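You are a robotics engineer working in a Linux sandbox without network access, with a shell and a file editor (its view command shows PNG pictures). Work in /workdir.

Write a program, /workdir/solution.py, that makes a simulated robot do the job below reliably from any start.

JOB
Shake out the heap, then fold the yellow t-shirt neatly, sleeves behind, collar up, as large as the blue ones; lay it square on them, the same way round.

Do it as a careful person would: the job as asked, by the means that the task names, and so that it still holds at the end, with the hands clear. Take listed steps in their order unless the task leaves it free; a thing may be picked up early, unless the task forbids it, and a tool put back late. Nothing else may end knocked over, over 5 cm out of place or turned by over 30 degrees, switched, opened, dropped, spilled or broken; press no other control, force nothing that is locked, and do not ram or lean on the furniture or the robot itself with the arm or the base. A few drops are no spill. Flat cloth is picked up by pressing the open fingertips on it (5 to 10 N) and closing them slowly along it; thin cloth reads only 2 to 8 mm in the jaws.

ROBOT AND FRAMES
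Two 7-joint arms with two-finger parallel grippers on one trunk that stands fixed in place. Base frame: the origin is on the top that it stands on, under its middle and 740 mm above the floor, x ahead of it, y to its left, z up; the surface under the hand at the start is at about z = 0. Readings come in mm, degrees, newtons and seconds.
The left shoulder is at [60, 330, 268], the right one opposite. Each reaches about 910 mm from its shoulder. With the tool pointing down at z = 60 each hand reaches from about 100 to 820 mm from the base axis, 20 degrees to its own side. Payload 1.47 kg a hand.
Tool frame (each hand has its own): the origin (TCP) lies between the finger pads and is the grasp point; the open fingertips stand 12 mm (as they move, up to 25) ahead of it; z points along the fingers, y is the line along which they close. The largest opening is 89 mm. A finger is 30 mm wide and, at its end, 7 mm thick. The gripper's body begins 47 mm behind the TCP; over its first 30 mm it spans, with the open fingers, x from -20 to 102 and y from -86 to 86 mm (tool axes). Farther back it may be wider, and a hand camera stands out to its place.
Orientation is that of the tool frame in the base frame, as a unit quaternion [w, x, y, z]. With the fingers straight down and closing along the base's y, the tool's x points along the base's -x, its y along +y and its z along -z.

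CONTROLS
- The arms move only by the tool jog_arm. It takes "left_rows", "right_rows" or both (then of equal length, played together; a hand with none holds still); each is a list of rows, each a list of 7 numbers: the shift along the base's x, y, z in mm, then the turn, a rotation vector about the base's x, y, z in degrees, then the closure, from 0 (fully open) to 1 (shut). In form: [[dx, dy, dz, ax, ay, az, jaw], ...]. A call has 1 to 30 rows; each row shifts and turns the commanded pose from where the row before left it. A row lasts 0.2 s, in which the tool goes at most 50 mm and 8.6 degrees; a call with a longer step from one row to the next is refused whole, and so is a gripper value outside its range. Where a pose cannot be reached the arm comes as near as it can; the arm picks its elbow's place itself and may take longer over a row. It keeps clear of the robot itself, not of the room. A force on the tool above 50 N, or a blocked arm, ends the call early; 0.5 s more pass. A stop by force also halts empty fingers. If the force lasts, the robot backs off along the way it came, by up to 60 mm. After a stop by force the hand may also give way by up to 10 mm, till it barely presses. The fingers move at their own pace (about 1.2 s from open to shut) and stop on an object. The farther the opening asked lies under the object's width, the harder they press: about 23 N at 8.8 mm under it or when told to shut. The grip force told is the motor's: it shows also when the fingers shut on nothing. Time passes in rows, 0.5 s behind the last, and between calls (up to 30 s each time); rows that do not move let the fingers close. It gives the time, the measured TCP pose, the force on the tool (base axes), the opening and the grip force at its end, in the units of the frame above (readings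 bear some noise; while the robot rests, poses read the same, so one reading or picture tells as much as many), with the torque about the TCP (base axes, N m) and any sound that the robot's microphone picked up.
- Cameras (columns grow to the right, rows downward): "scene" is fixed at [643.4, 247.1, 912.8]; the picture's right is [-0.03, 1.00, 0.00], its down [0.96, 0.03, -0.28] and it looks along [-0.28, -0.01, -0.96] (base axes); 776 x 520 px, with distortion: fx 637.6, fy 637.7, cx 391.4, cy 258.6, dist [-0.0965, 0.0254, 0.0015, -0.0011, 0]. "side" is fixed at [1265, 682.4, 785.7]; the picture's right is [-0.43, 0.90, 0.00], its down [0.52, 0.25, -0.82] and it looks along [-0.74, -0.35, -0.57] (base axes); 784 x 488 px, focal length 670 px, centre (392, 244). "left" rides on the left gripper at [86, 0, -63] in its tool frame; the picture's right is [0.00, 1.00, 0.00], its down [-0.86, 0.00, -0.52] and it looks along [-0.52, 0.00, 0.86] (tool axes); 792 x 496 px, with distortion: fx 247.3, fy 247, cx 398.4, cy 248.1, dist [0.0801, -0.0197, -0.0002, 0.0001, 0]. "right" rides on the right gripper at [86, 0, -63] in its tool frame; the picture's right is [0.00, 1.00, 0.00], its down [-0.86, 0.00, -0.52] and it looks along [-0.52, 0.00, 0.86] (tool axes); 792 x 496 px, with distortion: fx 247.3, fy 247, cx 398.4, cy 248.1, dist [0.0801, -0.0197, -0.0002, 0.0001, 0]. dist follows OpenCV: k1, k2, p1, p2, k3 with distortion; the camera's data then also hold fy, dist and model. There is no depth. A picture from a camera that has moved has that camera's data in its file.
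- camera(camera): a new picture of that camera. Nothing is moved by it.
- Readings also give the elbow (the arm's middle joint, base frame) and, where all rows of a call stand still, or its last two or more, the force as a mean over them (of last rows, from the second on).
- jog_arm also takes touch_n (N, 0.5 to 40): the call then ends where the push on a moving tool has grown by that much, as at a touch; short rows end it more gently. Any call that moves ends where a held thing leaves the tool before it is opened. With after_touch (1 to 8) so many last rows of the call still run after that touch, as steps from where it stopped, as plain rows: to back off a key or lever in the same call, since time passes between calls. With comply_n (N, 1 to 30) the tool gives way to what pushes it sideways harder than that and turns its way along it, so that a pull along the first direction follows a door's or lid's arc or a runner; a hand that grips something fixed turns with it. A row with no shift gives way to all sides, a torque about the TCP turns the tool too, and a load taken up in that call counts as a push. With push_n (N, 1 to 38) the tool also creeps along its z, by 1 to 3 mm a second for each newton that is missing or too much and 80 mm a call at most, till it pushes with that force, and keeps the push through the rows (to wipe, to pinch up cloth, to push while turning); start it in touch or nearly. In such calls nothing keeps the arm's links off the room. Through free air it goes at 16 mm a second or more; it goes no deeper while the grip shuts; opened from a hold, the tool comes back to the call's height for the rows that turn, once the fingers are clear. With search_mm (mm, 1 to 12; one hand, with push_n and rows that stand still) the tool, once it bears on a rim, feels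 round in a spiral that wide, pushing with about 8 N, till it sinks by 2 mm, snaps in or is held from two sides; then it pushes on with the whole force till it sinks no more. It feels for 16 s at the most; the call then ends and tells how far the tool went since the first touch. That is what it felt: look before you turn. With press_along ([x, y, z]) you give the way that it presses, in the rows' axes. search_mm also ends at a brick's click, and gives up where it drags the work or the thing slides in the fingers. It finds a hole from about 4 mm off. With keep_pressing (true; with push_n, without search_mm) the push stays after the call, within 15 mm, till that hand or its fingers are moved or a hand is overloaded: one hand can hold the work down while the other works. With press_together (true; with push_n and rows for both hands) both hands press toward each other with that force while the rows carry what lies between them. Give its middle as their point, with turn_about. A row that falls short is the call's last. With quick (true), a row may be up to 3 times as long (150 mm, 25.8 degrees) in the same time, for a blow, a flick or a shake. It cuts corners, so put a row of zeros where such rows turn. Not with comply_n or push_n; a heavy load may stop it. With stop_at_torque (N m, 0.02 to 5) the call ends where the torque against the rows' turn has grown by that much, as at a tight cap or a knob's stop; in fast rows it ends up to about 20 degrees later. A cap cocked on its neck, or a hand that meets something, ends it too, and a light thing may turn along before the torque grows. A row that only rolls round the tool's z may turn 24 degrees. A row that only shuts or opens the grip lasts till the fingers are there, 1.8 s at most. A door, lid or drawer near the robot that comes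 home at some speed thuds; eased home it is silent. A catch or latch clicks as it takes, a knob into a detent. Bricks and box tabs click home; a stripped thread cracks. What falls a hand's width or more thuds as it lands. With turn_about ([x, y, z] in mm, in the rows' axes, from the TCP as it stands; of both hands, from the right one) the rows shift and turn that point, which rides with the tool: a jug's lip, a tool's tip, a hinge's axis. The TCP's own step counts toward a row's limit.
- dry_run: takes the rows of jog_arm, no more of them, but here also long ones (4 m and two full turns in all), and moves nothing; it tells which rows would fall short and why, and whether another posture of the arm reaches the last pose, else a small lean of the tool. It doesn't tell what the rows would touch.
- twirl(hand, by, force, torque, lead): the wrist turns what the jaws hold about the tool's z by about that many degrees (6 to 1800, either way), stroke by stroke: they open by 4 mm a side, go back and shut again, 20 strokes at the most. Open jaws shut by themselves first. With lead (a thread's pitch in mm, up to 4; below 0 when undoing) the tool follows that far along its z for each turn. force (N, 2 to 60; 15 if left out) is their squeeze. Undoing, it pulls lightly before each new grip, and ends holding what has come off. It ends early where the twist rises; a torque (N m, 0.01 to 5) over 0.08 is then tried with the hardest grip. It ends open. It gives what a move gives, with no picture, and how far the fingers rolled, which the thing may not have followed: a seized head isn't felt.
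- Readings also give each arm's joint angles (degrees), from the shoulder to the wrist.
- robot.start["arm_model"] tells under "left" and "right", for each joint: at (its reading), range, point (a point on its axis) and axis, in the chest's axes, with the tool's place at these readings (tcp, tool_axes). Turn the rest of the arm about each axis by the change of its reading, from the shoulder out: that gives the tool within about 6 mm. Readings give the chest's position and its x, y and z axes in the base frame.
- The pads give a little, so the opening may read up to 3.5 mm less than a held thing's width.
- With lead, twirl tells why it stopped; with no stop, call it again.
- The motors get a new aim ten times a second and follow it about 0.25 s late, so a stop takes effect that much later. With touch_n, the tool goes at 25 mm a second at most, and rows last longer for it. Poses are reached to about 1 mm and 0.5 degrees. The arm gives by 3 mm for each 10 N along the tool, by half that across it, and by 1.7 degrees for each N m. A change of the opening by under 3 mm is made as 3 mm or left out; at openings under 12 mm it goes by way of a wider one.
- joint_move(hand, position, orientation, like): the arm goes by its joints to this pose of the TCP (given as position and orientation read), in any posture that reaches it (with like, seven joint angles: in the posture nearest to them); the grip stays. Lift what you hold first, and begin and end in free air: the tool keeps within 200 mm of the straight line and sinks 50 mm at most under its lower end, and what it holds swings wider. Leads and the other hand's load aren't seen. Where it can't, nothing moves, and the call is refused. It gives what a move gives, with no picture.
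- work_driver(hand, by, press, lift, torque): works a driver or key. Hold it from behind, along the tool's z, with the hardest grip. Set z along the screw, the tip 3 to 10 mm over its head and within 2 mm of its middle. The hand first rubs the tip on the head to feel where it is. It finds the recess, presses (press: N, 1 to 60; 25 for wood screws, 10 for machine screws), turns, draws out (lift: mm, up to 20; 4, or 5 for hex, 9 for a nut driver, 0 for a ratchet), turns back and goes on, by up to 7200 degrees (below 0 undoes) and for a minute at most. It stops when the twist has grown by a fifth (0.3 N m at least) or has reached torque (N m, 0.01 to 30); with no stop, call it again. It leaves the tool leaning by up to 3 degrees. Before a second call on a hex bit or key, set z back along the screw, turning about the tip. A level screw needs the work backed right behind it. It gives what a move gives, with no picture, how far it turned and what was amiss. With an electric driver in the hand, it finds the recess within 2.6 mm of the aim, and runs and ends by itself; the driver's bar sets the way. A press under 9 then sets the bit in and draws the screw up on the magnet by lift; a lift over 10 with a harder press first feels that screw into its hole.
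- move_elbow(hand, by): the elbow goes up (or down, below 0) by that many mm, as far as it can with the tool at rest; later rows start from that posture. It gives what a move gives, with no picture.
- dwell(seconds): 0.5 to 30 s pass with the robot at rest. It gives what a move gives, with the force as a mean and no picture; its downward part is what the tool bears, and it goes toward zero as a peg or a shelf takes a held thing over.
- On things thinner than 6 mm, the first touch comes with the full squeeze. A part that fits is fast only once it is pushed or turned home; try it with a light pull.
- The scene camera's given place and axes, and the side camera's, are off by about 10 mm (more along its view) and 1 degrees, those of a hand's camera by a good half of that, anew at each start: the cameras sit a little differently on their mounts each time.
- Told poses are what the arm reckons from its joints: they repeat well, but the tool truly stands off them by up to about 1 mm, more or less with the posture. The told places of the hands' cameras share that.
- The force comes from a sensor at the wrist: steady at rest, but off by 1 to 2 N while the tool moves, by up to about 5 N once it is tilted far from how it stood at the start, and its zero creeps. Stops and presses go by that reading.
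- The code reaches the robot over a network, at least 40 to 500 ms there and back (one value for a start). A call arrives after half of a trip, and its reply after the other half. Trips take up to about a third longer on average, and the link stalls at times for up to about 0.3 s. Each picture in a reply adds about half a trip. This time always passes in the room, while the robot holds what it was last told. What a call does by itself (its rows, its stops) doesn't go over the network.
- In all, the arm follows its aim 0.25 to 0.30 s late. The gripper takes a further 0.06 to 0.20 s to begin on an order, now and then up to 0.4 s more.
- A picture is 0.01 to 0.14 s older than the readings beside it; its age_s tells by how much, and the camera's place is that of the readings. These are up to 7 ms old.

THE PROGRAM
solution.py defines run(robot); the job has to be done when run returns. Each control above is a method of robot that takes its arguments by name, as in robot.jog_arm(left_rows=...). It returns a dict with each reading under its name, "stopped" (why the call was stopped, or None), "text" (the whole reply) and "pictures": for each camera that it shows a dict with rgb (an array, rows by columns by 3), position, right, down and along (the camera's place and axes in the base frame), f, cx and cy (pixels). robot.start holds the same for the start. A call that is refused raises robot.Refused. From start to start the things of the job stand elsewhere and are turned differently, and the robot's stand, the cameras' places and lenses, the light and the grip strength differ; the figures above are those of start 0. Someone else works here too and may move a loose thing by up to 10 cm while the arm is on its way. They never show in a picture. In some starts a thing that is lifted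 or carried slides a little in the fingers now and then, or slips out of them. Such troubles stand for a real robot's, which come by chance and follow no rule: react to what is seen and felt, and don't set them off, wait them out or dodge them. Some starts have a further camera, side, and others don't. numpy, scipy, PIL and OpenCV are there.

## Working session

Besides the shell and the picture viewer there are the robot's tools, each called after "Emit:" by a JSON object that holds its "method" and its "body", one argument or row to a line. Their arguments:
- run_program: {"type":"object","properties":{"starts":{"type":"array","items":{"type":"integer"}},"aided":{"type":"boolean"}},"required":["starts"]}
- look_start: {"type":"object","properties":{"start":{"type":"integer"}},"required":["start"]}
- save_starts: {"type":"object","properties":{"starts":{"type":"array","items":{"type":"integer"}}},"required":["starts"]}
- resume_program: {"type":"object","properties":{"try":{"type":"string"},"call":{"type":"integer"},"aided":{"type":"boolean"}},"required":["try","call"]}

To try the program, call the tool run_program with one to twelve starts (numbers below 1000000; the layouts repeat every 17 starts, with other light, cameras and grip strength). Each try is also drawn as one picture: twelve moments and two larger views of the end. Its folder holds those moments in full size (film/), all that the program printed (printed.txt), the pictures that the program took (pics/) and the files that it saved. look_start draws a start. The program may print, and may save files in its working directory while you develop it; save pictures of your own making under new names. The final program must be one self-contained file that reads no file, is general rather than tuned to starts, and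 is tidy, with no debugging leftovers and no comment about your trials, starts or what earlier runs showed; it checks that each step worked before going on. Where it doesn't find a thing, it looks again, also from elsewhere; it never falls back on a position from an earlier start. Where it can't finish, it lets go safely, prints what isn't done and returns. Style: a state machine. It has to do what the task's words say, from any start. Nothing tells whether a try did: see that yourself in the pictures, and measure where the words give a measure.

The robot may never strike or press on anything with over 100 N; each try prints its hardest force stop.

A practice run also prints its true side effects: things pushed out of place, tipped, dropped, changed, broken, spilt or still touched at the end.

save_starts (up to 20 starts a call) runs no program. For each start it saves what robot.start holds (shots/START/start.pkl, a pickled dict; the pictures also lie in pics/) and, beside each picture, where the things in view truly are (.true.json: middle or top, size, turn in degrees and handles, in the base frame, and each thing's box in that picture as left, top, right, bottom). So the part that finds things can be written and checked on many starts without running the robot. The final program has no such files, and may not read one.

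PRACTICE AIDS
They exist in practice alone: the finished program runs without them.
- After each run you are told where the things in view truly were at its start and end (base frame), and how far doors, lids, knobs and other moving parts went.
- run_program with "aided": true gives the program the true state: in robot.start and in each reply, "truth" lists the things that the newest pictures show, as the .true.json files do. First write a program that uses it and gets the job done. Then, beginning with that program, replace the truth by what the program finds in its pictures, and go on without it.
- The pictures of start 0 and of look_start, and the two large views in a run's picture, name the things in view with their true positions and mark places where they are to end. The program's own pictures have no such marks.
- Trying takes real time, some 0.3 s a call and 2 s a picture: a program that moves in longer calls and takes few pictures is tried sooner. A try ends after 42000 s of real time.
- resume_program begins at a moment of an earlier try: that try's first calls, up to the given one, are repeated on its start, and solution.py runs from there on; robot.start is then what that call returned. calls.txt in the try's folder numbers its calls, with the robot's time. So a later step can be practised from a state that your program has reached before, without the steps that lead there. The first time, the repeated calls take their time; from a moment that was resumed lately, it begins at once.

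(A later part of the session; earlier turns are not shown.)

View /tmp/m.jpg

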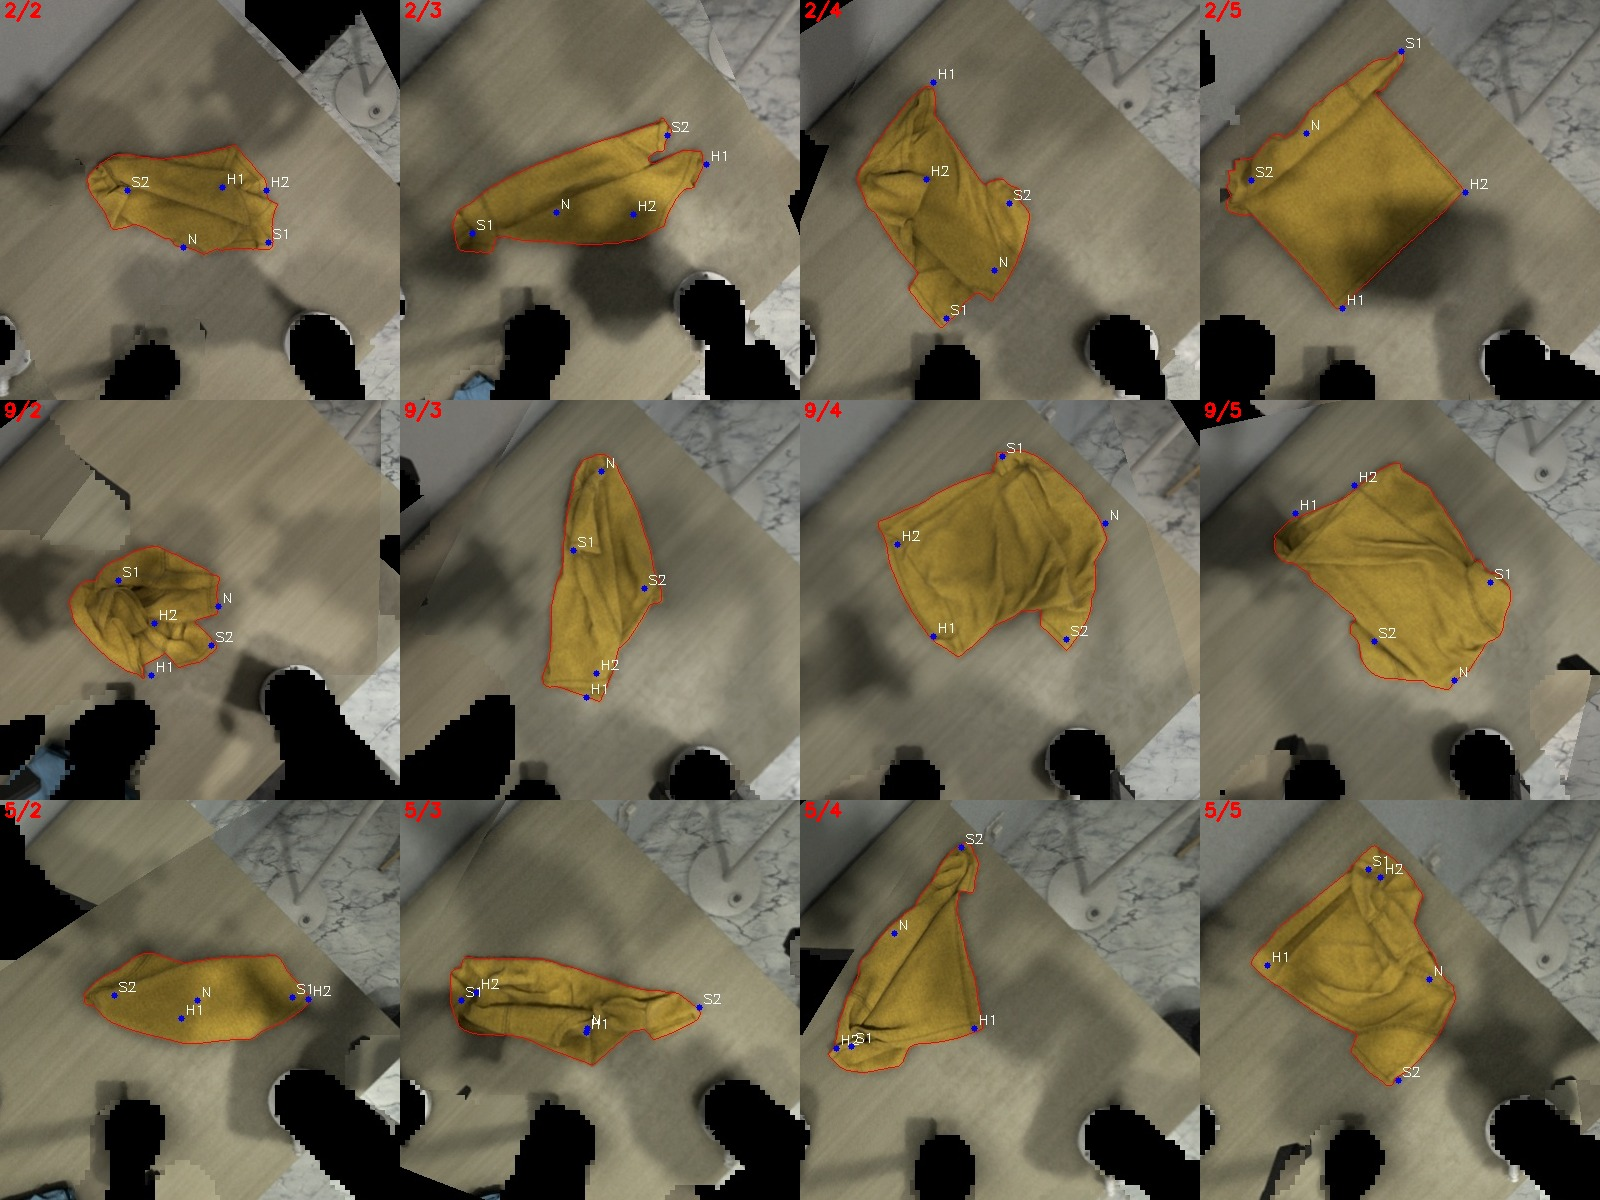

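View /tmp/m2.jpg

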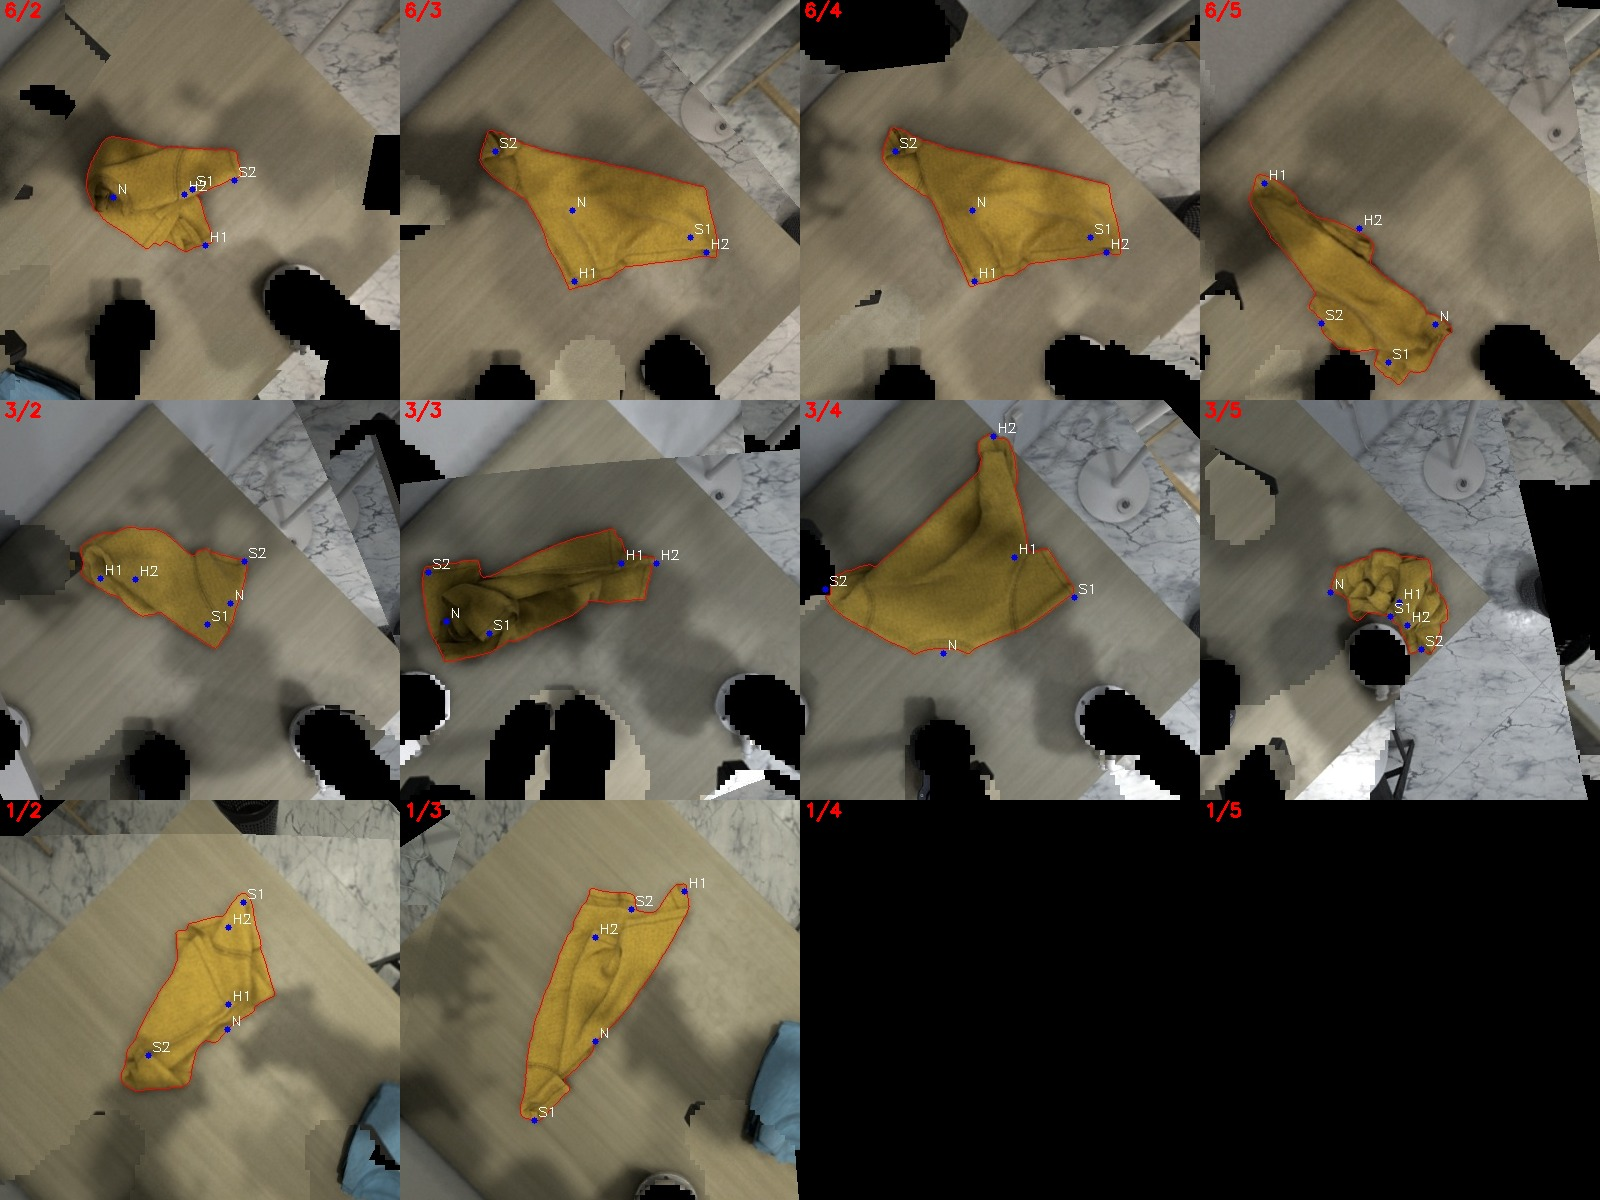

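```bash
cd /workdir; for s in 9 5 6 3 1; do echo "== $s"; grep -E "jog_arm|TROUBLE|HANG|PAIR|SPAN|REFUSED|dq [1-9][0-9]" runs/005_start$s/printed.txt | grep -v "jog_arm 6 " | sed 's/| think [0-9.]* //; s/the commanded pose.* got//; s/the force on the tool changed by as much as was asked/touch/' | cut -c1-200 | head -42; done
```

```text
== 9
9 jog_arm 9 push real 227/390 t 21.8(+3.6)  l[288, 327, 310] w88.9 f1 r[327, -397, 37] w7.7 f8
10 jog_arm 19  real 187/577 t 26.5(+4.7)  l[289, 327, 310] w88.9 f0 r[255, -417, 498] w6.8 f1
HANG {'H1': [168.0, -476.0, 335.0], 'H2': [234.0, -438.0, 336.0], 'S1': [285.0, -433.0, 422.0], 'S2': [184.0, -386.0, 164.0], 'N': [261.0, -395.0, 187.0]} 0.12
12 jog_arm 11  real 118/708 t 30.1(+3.6)  l[288, 327, 310] w88.9 f1 r[256, 73, 37] w6.8 f11
13 jog_arm 10  real 174/882 t 34.6(+4.5)  l[289, 327, 310] w88.9 f0 r[256, 99, 147] w88.9 f1
24 jog_arm 9 push real 276/1227 t 61.3(+8.7)  l[158, 111, 272] w88.9 f0 r[283, -149, 29] w6.8 f7
25 jog_arm 26  real 159/1386 t 67.5(+6.2)  l[158, 111, 272] w88.9 f0 r[76, -134, 627] w3.3 f1
HANG {'H1': [15.0, -119.0, 95.0], 'H2': [17.0, -132.0, 150.0], 'S1': [-5.0, -105.0, 432.0], 'S2': [63.0, -192.0, 285.0], 'N': [95.0, -124.0, 563.0]} 0.08
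27 jog_arm 15  real 96/1491 t 71.9(+4.4)  l[158, 111, 272] w88.9 f0 r[699, -133, 36] w3.3 f3
28 jog_arm 10  real 75/1566 t 76.0(+4.1)  l[158, 111, 272] w88.9 f1 r[722, -132, 148] w88.9 f1
PAIR H1 S1
40 jog_arm 9 push real 471/2127 t 105.6(+8.9)  l[257, -108, 32] w8.4 f7 r[516, -101, 33] w8.4 f7
41 jog_arm 14  real 193/2321 t 109.3(+3.7)  l[48, -186, 526] w2.4 f4 r[198, -447, 525] w7.7 f3
42 jog_arm 14  real 69/2389 t 111.0(+1.7) stopped in row 4 (left hand): touch;  l[46, -181, 526] w2.4 f5 r[200, -452, 525] w7.7 f4
SPAN 311.75119887500034
43 jog_arm 15  real 118/2507 t 114.9(+3.9)  l[48, -186, 525] w2.4 f3 r[199, -448, 525] w7.7 f2
HANG {'H1': [70.0, -194.0, 262.0], 'H2': [32.0, -217.0, 468.0], 'S1': [203.0, -449.0, 499.0], 'S2': [215.0, -379.0, 119.0], 'N': [263.0, -542.0, 304.0]} 0.18
45 jog_arm 13  real 118/2638 t 119.0(+4.1)  l[500, 71, 33] w2.4 f6 r[647, -182, 32] w7.7 f6
46 jog_arm 10  real 106/2743 t 123.7(+4.7)  l[521, 91, 143] w88.4 f0 r[670, -179, 143] w88.4 f0
PAIR H1 H2
59 jog_arm 9 push real 200/3008 t 153.2(+8.6)  l[325, -68, 27] w7.3 f7 r[491, 12, 29] w3.3 f8
60 jog_arm 13  real 86/3094 t 156.8(+3.6)  l[63, -204, 525] w3.3 f12 r[186, -426, 525] w3.3 f11
61 jog_arm 14  real 40/3133 t 158.3(+1.5) stopped in row 3 (right hand): touch;  l[66, -203, 524] w3.3 f9 r[186, -426, 525] w3.3 f9
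SPAN 253.37446595898334
62 jog_arm 15  real 86/3220 t 162.2(+3.9)  l[68, -208, 525] w3.3 f5 r[183, -422, 525] w3.3 f5
HANG {'H1': [60.0, -245.0, 500.0], 'H2': [185.0, -410.0, 500.0], 'S1': [164.0, -464.0, 152.0], 'S2': [135.0, -202.0, 166.0], 'N': [141.0, -304.0, 70.0]} 0.14
64 jog_arm 14  real 83/3313 t 166.4(+4.2)  l[520, 45, 33] w2.9 f9 r[632, -155, 31] w3.3 f9
65 jog_arm 10  real 118/3431 t 172.4(+6.0)  l[539, 72, 139] w88.9 f0 r[657, -157, 144] w88.9 f0
== 5
11 jog_arm 9 push real 177/279 t 21.8(+4.0)  l[306, 250, 212] w88.7 f0 r[90, -183, 36] w2.0 f7
12 jog_arm 26  real 184/463 t 27.5(+5.7)  l[306, 250, 212] w88.7 f0 r[256, -402, 498] w1.5 f1
HANG {'H1': [310.0, -350.0, 210.0], 'H2': [182.0, -433.0, 32.0], 'S1': [239.0, -444.0, 21.0], 'S2': [251.0, -358.0, 384.0], 'N': [285.0, -384.0, 216.0]} 0.13
14 jog_arm 12  real 88/554 t 30.6(+3.1)  l[306, 250, 212] w88.7 f0 r[256, 89, 34] w1.5 f2
15 jog_arm 10  real 75/628 t 34.0(+3.4)  l[306, 250, 212] w88.7 f0 r[255, 115, 149] w88.7 f0
26 jog_arm 9 push real 267/963 t 56.5(+8.2)  l[104, -59, 239] w88.7 f0 r[258, -313, 32] w7.7 f6
27 jog_arm 16  real 129/1092 t 61.1(+4.6)  l[104, -59, 239] w88.7 f0 r[275, -406, 628] w7.1 f1
HANG {'H1': [229.0, -480.0, 327.0], 'H2': [293.0, -419.0, 593.0], 'S1': [276.0, -406.0, 611.0], 'S2': [281.0, -387.0, 85.0], 'N': [243.0, -486.0, 340.0]} 0.1
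29 jog_arm 15  real 101/1196 t 64.8(+3.7)  l[104, -59, 239] w88.7 f0 r[276, 215, 36] w7.1 f2
30 jog_arm 10  real 81/1276 t 68.5(+3.7)  l[104, -59, 239] w88.7 f0 r[276, 238, 148] w88.7 f0
PAIR S1 S2
42 jog_arm 9 push real 393/1782 t 101.7(+8.4)  l[277, 187, 31] w7.1 f7 r[255, -233, 30] w8.0 f8
43 jog_arm 18  real 196/1978 t 106.1(+4.4)  l[5, -226, 479] w6.0 f4 r[383, -446, 477] w4.1 f5
44 jog_arm 14  real 54/2033 t 107.6(+1.5) stopped in row 5 (left hand): touch;  l[0, -221, 479] w5.6 f6 r[393, -452, 477] w4.1 f6
SPAN 455.82947469421066
45 jog_arm 19  real 171/2204 t 112.0(+4.4)  l[4, -224, 477] w4.8 f4 r[389, -450, 477] w3.2 f5
HANG {'H1': [122.0, -357.0, 287.0], 'H2': [-7.0, -214.0, 475.0], 'S1': [-13.0, -254.0, 466.0], 'S2': [415.0, -438.0, 457.0], 'N': [226.0, -320.0, 452.0]} 0.24
47 jog_arm 13  real 139/2346 t 115.3(+3.3)  l[238, 180, 35] w4.1 f7 r[623, -41, 31] w3.2 f7
48 jog_arm 10  real 139/2485 t 119.9(+4.6)  l[251, 207, 147] w88.7 f1 r[635, -22, 148] w88.7 f2
PAIR H1 H2
62 jog_arm 9 push real 139/2703 t 144.8(+4.2)  l[291, -34, 30] w2.7 f7 r[234, 184, 32] w9.2 f8
63 jog_arm 19  real 147/2850 t 150.0(+5.2)  l[19, -202, 527] w2.4 f1 r[203, -387, 526] w8.0 f1
64 jog_arm 13  real 45/2895 t 151.7(+1.7) stopped in row 6 (right hand): touch;  l[10, -189, 526] w2.4 f4 r[215, -400, 527] w8.0 f4
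SPAN 293.97329810715803
65 jog_arm 19  real 127/3022 t 156.1(+4.4)  l[11, -194, 526] w2.4 f2 r[210, -396, 527] w7.7 f3
HANG {'H1': [1.0, -224.0, 521.0], 'H2': [205.0, -411.0, 491.0], 'S1': [214.0, -401.0, 513.0], 'S2': [20.0, -220.0, 154.0], 'N': [133.0, -328.0, 270.0]} 0.13
67 jog_arm 13  real 98/3125 t 159.5(+3.4)  l[383, 174, 31] w2.4 f6 r[577, -27, 35] w8.0 f9
68 jog_arm 10  real 96/3221 t 163.6(+4.1)  l[398, 192, 145] w88.4 f0 r[596, -12, 143] w88.7 f1
== 6
9 jog_arm 9 push real 440/633 t 31.4(+8.5)  l[438, 132, 229] w88.8 f0 r[342, -159, 36] w8.2 f7
10 jog_arm 21  real 174/806 t 36.5(+5.1)  l[438, 132, 229] w88.8 f0 r[255, -419, 498] w4.0 f1
HANG {'H1': [163.0, -318.0, 256.0], 'H2': [262.0, -360.0, 284.0], 'S1': [279.0, -384.0, 270.0], 'S2': [309.0, -362.0, 203.0], 'N': [261.0, -450.0, 445.0]} 0.12
12 jog_arm 11  real 103/923 t 40.2(+3.7)  l[438, 132, 229] w88.8 f0 r[255, 72, 35] w4.0 f5
13 jog_arm 10  real 148/1071 t 45.1(+4.9)  l[438, 132, 229] w88.8 f0 r[256, 97, 149] w88.4 f1
23 jog_arm 9 push real 339/1480 t 71.0(+8.9)  l[225, 2, 322] w88.8 f1 r[321, -196, 29] w7.6 f7
24 jog_arm 22  real 157/1637 t 76.3(+5.3)  l[224, 2, 322] w88.8 f1 r[191, -512, 627] w4.3 f1
HANG {'H1': [137.0, -619.0, 278.0], 'H2': [183.0, -553.0, 92.0], 'S1': [219.0, -540.0, 101.0], 'S2': [170.0, -520.0, 599.0], 'N': [140.0, -483.0, 345.0]} 0.11
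26 jog_arm 15  real 148/1799 t 80.8(+4.5)  l[224, 2, 322] w88.8 f1 r[505, 26, 35] w4.3 f2
27 jog_arm 10  real 122/1922 t 84.9(+4.1)  l[225, 2, 322] w88.8 f1 r[516, 48, 149] w88.8 f1
REFUSED joint_move it found no way there; nothing moved
REFUSED joint_move it found no way there; nothing moved
REFUSED joint_move it found no way there; nothing moved
REFUSED joint_move it found no way there; nothing moved
TROUBLE the left arm may not go there: it found no way there; nothing moved time: 94.8
PAIR H1 S2
REFUSED joint_move it found no way there; nothing moved
REFUSED joint_move it found no way there; nothing moved
REFUSED joint_move it found no way there; nothing moved
REFUSED joint_move it found no way there; nothing moved
TROUBLE the right arm may not go there: it found no way there; nothing moved time: 117.3
PAIR H1 H2
54 jog_arm 9 push real 356/2444 t 142.7(+8.7)  l[254, -154, 27] w2.6 f9 r[311, -386, 29] w7.3 f8
55 jog_arm 11  real 81/2526 t 145.8(+3.1)  l[68, -222, 525] w2.3 f1 r[250, -408, 526] w6.3 f1
56 jog_arm 14  real 80/2605 t 148.9(+3.1) stopped in row 11 (right hand): the held thing left the tool; the commanded pose is now the measured one l[32, -186, 524] w2.3 f1 r[285, -443, 526] w0.0 f1
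SPAN 360.92284494057725
57 jog_arm 11  real 69/2674 t 152.0(+3.1)  l[36, -190, 523] w2.3 f1 r[281, -439, 526] w0.0 f1
HANG {'H1': [40.0, -229.0, 511.0], 'H2': [125.0, -254.0, 231.0], 'S1': [29.0, -102.0, 1.0], 'S2': [-16.0, -229.0, 144.0], 'N': [94.0, -219.0, 30.0]} 0.12
59 jog_arm 13  real 83/2767 t 156.1(+4.1)  l[404, 178, 29] w2.3 f2 r[650, -70, 31] w0.0 f0
60 jog_arm 10  real 59/2826 t 160.3(+4.2)  l[421, 194, 144] w88.8 f1 r[665, -55, 145] w88.8 f1
== 3
10 jog_arm 9 push real 269/456 t 21.4(+4.4)  l[214, -173, 38] w7.2 f7 r[-282, -688, 245] w88.7 f0
11 jog_arm 21  real 194/650 t 26.2(+4.8)  l[264, -344, 497] w6.5 f2 r[-282, -688, 246] w88.7 f0
HANG {'H1': [350.0, -312.0, 343.0], 'H2': [302.0, -352.0, 361.0], 'S1': [241.0, -333.0, 206.0], 'S2': [339.0, -399.0, 218.0], 'N': [264.0, -409.0, 225.0]} 0.1
13 jog_arm 12  real 115/770 t 29.5(+3.3)  l[390, 126, 39] w6.5 f12 r[-281, -688, 246] w88.7 f0
14 jog_arm 11  real 161/930 t 34.1(+4.6)  l[394, 155, 146] w88.7 f0 r[-281, -688, 246] w88.7 f0
26 jog_arm 9 push real 196/1213 t 59.8(+4.8)  l[74, 101, 214] w88.7 f0 r[362, -132, 31] w7.6 f7
27 jog_arm 21  real 167/1381 t 64.6(+4.8)  l[74, 101, 214] w88.7 f0 r[265, -367, 627] w7.2 f1
HANG {'H1': [279.0, -466.0, 266.0], 'H2': [290.0, -465.0, 197.0], 'S1': [216.0, -409.0, 542.0], 'S2': [325.0, -384.0, 600.0], 'N': [247.0, -382.0, 600.0]} 0.1
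29 jog_arm 15  real 124/1511 t 68.5(+3.9)  l[74, 100, 214] w88.7 f0 r[268, 255, 37] w7.6 f4
30 jog_arm 10  real 162/1673 t 73.0(+4.5)  l[74, 101, 214] w88.7 f0 r[268, 278, 147] w88.7 f0
PAIR H2 S2
44 jog_arm 9 push real 561/2342 t 107.2(+14.2)  l[302, 288, 28] w3.2 f7 r[328, -108, 30] w7.6 f7
45 jog_arm 13  real 113/2455 t 110.5(+3.3)  l[-13, -209, 528] w3.2 f2 r[200, -423, 526] w4.8 f1
46 jog_arm 14  real 86/2541 t 113.9(+3.4)  l[-59, -163, 527] w3.2 f1 r[246, -468, 528] w4.8 f1
SPAN 431.9012155574466
47 jog_arm 11  real 83/2624 t 116.8(+2.9)  l[-55, -167, 528] w3.2 f1 r[241, -464, 527] w4.8 f1
HANG {'H1': [173.0, -323.0, 275.0], 'H2': [251.0, -456.0, 500.0], 'S1': [207.0, -358.0, 171.0], 'S2': [-64.0, -180.0, 501.0], 'N': [-16.0, -229.0, 286.0]} 0.19
49 jog_arm 13  real 90/2719 t 120.4(+3.6)  l[312, 201, 31] w3.2 f1 r[610, -96, 33] w4.8 f2
50 jog_arm 10  real 60/2779 t 123.9(+3.5)  l[331, 218, 148] w88.7 f1 r[628, -79, 147] w88.7 f0
54 joint_move right  real 6/2797 t 131.8(+2.7)  l[259, 134, 374] w88.7 f1 r[539, -286, 542] w88.7 f1 dq 36
PAIR H1 H2
64 jog_arm 9 push real 277/3128 t 156.2(+8.4)  l[373, -126, 31] w7.2 f8 r[590, -101, 31] w7.6 f7
65 jog_arm 15  real 103/3232 t 160.0(+3.8) stopped in row 15 (left hand): the held thing left the tool; the commanded pose is now the measured one l[-24, -196, 524] w0.0 f2 r[162, -383, 526] w7.2 f1
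TROUBLE the move was stopped: stopped in row 15 (left hand): the held thing left the tool; the commanded pose is now the measured one time: 160.0
== 1
9 jog_arm 9 push real 404/495 t 23.9(+8.5)  l[574, 371, 33] w9.0 f7 r[444, -246, 282] w89.0 f0
10 jog_arm 20  real 160/655 t 28.6(+4.7)  l[777, 256, 497] w3.8 f3 r[444, -246, 282] w89.0 f0
HANG {'H1': [803.0, 165.0, 221.0], 'H2': [868.0, 262.0, 30.0], 'S1': [881.0, 212.0, 35.0], 'S2': [846.0, 218.0, 427.0], 'N': [763.0, 212.0, 229.0]} 0.1
12 jog_arm 12  real 109/769 t 31.9(+3.3)  l[433, 605, 34] w3.8 f2 r[444, -246, 282] w89.0 f0
13 jog_arm 10  real 100/869 t 35.5(+3.6)  l[414, 621, 150] w89.0 f1 r[444, -246, 281] w89.0 f0
25 jog_arm 9 push real 267/1216 t 61.2(+8.5)  l[765, 368, 29] w6.7 f7 r[467, -80, 254] w89.0 f0
26 jog_arm 24  real 162/1378 t 66.9(+5.7)  l[770, 291, 625] w3.2 f3 r[467, -81, 255] w89.0 f0
HANG {'H1': [819.0, 234.0, 75.0], 'H2': [839.0, 261.0, 246.0], 'S1': [785.0, 292.0, 627.0], 'S2': [809.0, 302.0, 128.0], 'N': [730.0, 271.0, 395.0]} 0.08
28 jog_arm 15  real 110/1494 t 70.8(+3.9)  l[234, 600, 34] w3.2 f1 r[467, -80, 255] w89.0 f0
29 jog_arm 10  real 74/1568 t 74.3(+3.5)  l[213, 614, 150] w89.0 f1 r[467, -80, 255] w89.0 f0
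PAIR H1 S1
TROUBLE no plan time: 84.3
TROUBLE no plan
PAIR S1 S2
TROUBLE no plan time: 84.3
TROUBLE no plan
PAIR H1 H2
TROUBLE no plan time: 84.3
TROUBLE no plan
PAIR H1 S1
TROUBLE no plan time: 84.3
TROUBLE no plan
PAIR S1 S2
TROUBLE no plan time: 84.3
TROUBLE no plan
PAIR H1 H2
TROUBLE no plan time: 84.3
TROUBLE no plan
```

```bash
cd /workdir; python3 - <<'E'
import sys; sys.path.insert(0,'dev')
from lib import *
for s in (2,5):
  for n,k,r in recs(f'runs/005_start{s}/log.pkl'):
    if 'push_n' in k: print(r['text'].split('left_position')[0], [l for l in r['text'].split('\n') if not l.startswith(('left','right','chest','time'))]); 
E
cat runs/005_start2/calls.txt | cut -c1-200 | sed -n 8,15p
```

```text
time: 27.2
 []
time: 63.7
 []
time: 112.4
 []
time: 158.7
 []
time: 21.8
 []
time: 56.5
 []
time: 101.7
 []
time: 144.8
 []
8 16.9 s joint_move
9 18.8 s jog_arm
10 27.2 s jog_arm
11 31.5 s jog_arm
12 31.6 s camera
13 34.5 s jog_arm
14 38.9 s jog_arm
15 40.5 s dwell
```

```bash
cd /workdir; cat > dev/charts.py <<'E'
"""rebuild the surveys of a run from its log and pictures"""
import sys,os; sys.path.insert(0,'/workdir/dev')
from lib import *
def surveys(run):
    i=int(run.split('start')[1]); s=start(i%17); arms=arms_of(s); out=[]; cur=[]; now=None; y=None
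    files=sorted(f for f in glob.glob(run+'/pics/*.png') if not os.path.basename(f).startswith('000')); k=0
    for n,a,r in recs(run+'/log.pkl'):
        for t in r.get('truth') or []:
            if 'yellow' in t['name']: y=t
        if n!='camera':
            if len(cur)>=2: out.append((cur,ycur))
            cur=[]; now=r; continue
        f=files[k]; k+=1; assert a['camera'] in f
        if a['camera']=='side': continue
        v=loadview(f); v.file=f; sp={h:arms[h].spheres(np.radians(now[h+'_joint angles'])[None])[0] for h in HANDS}
        def pose(h):
            w,x,yy,z=now[h+'_orientation']; return np.array(now[h+'_position']),Rotation.from_quat([x,yy,z,w]).as_matrix()
        v.blinds=np.concatenate([POLE_SPHERES]+[own_blinds(sp[h],*pose(h)) if h==a['camera'] else with_radii(sp[h],RADII+14) for h in HANDS])
        cur.append(v); ycur=y
    if len(cur)>=2: out.append((cur,ycur))
    return out
E
python3 - <<'E'
import sys; sys.path.insert(0,'dev')
from charts import *
ims=[]
for s,k in((3,3),(2,4),(9,3),(5,4)):
    views,y=surveys(f'runs/005_start{s}')[k]; room=Room(*ROOMS[s])
    c=Chart(y['centre'],330,views[:1],room,step=.75); im=c.merged(lambda r:r,0)[...,::-1]; m=c.merged(yellowness)>0
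    ims.append(np.clip(im*(130/np.median(im[m])),0,255).astype('u1')[::-1])
cv2.imwrite('/tmp/m.jpg',np.vstack([np.hstack(ims[:2]),np.hstack(ims[2:])]),[1,93])
E
```

```text
(no output)
```

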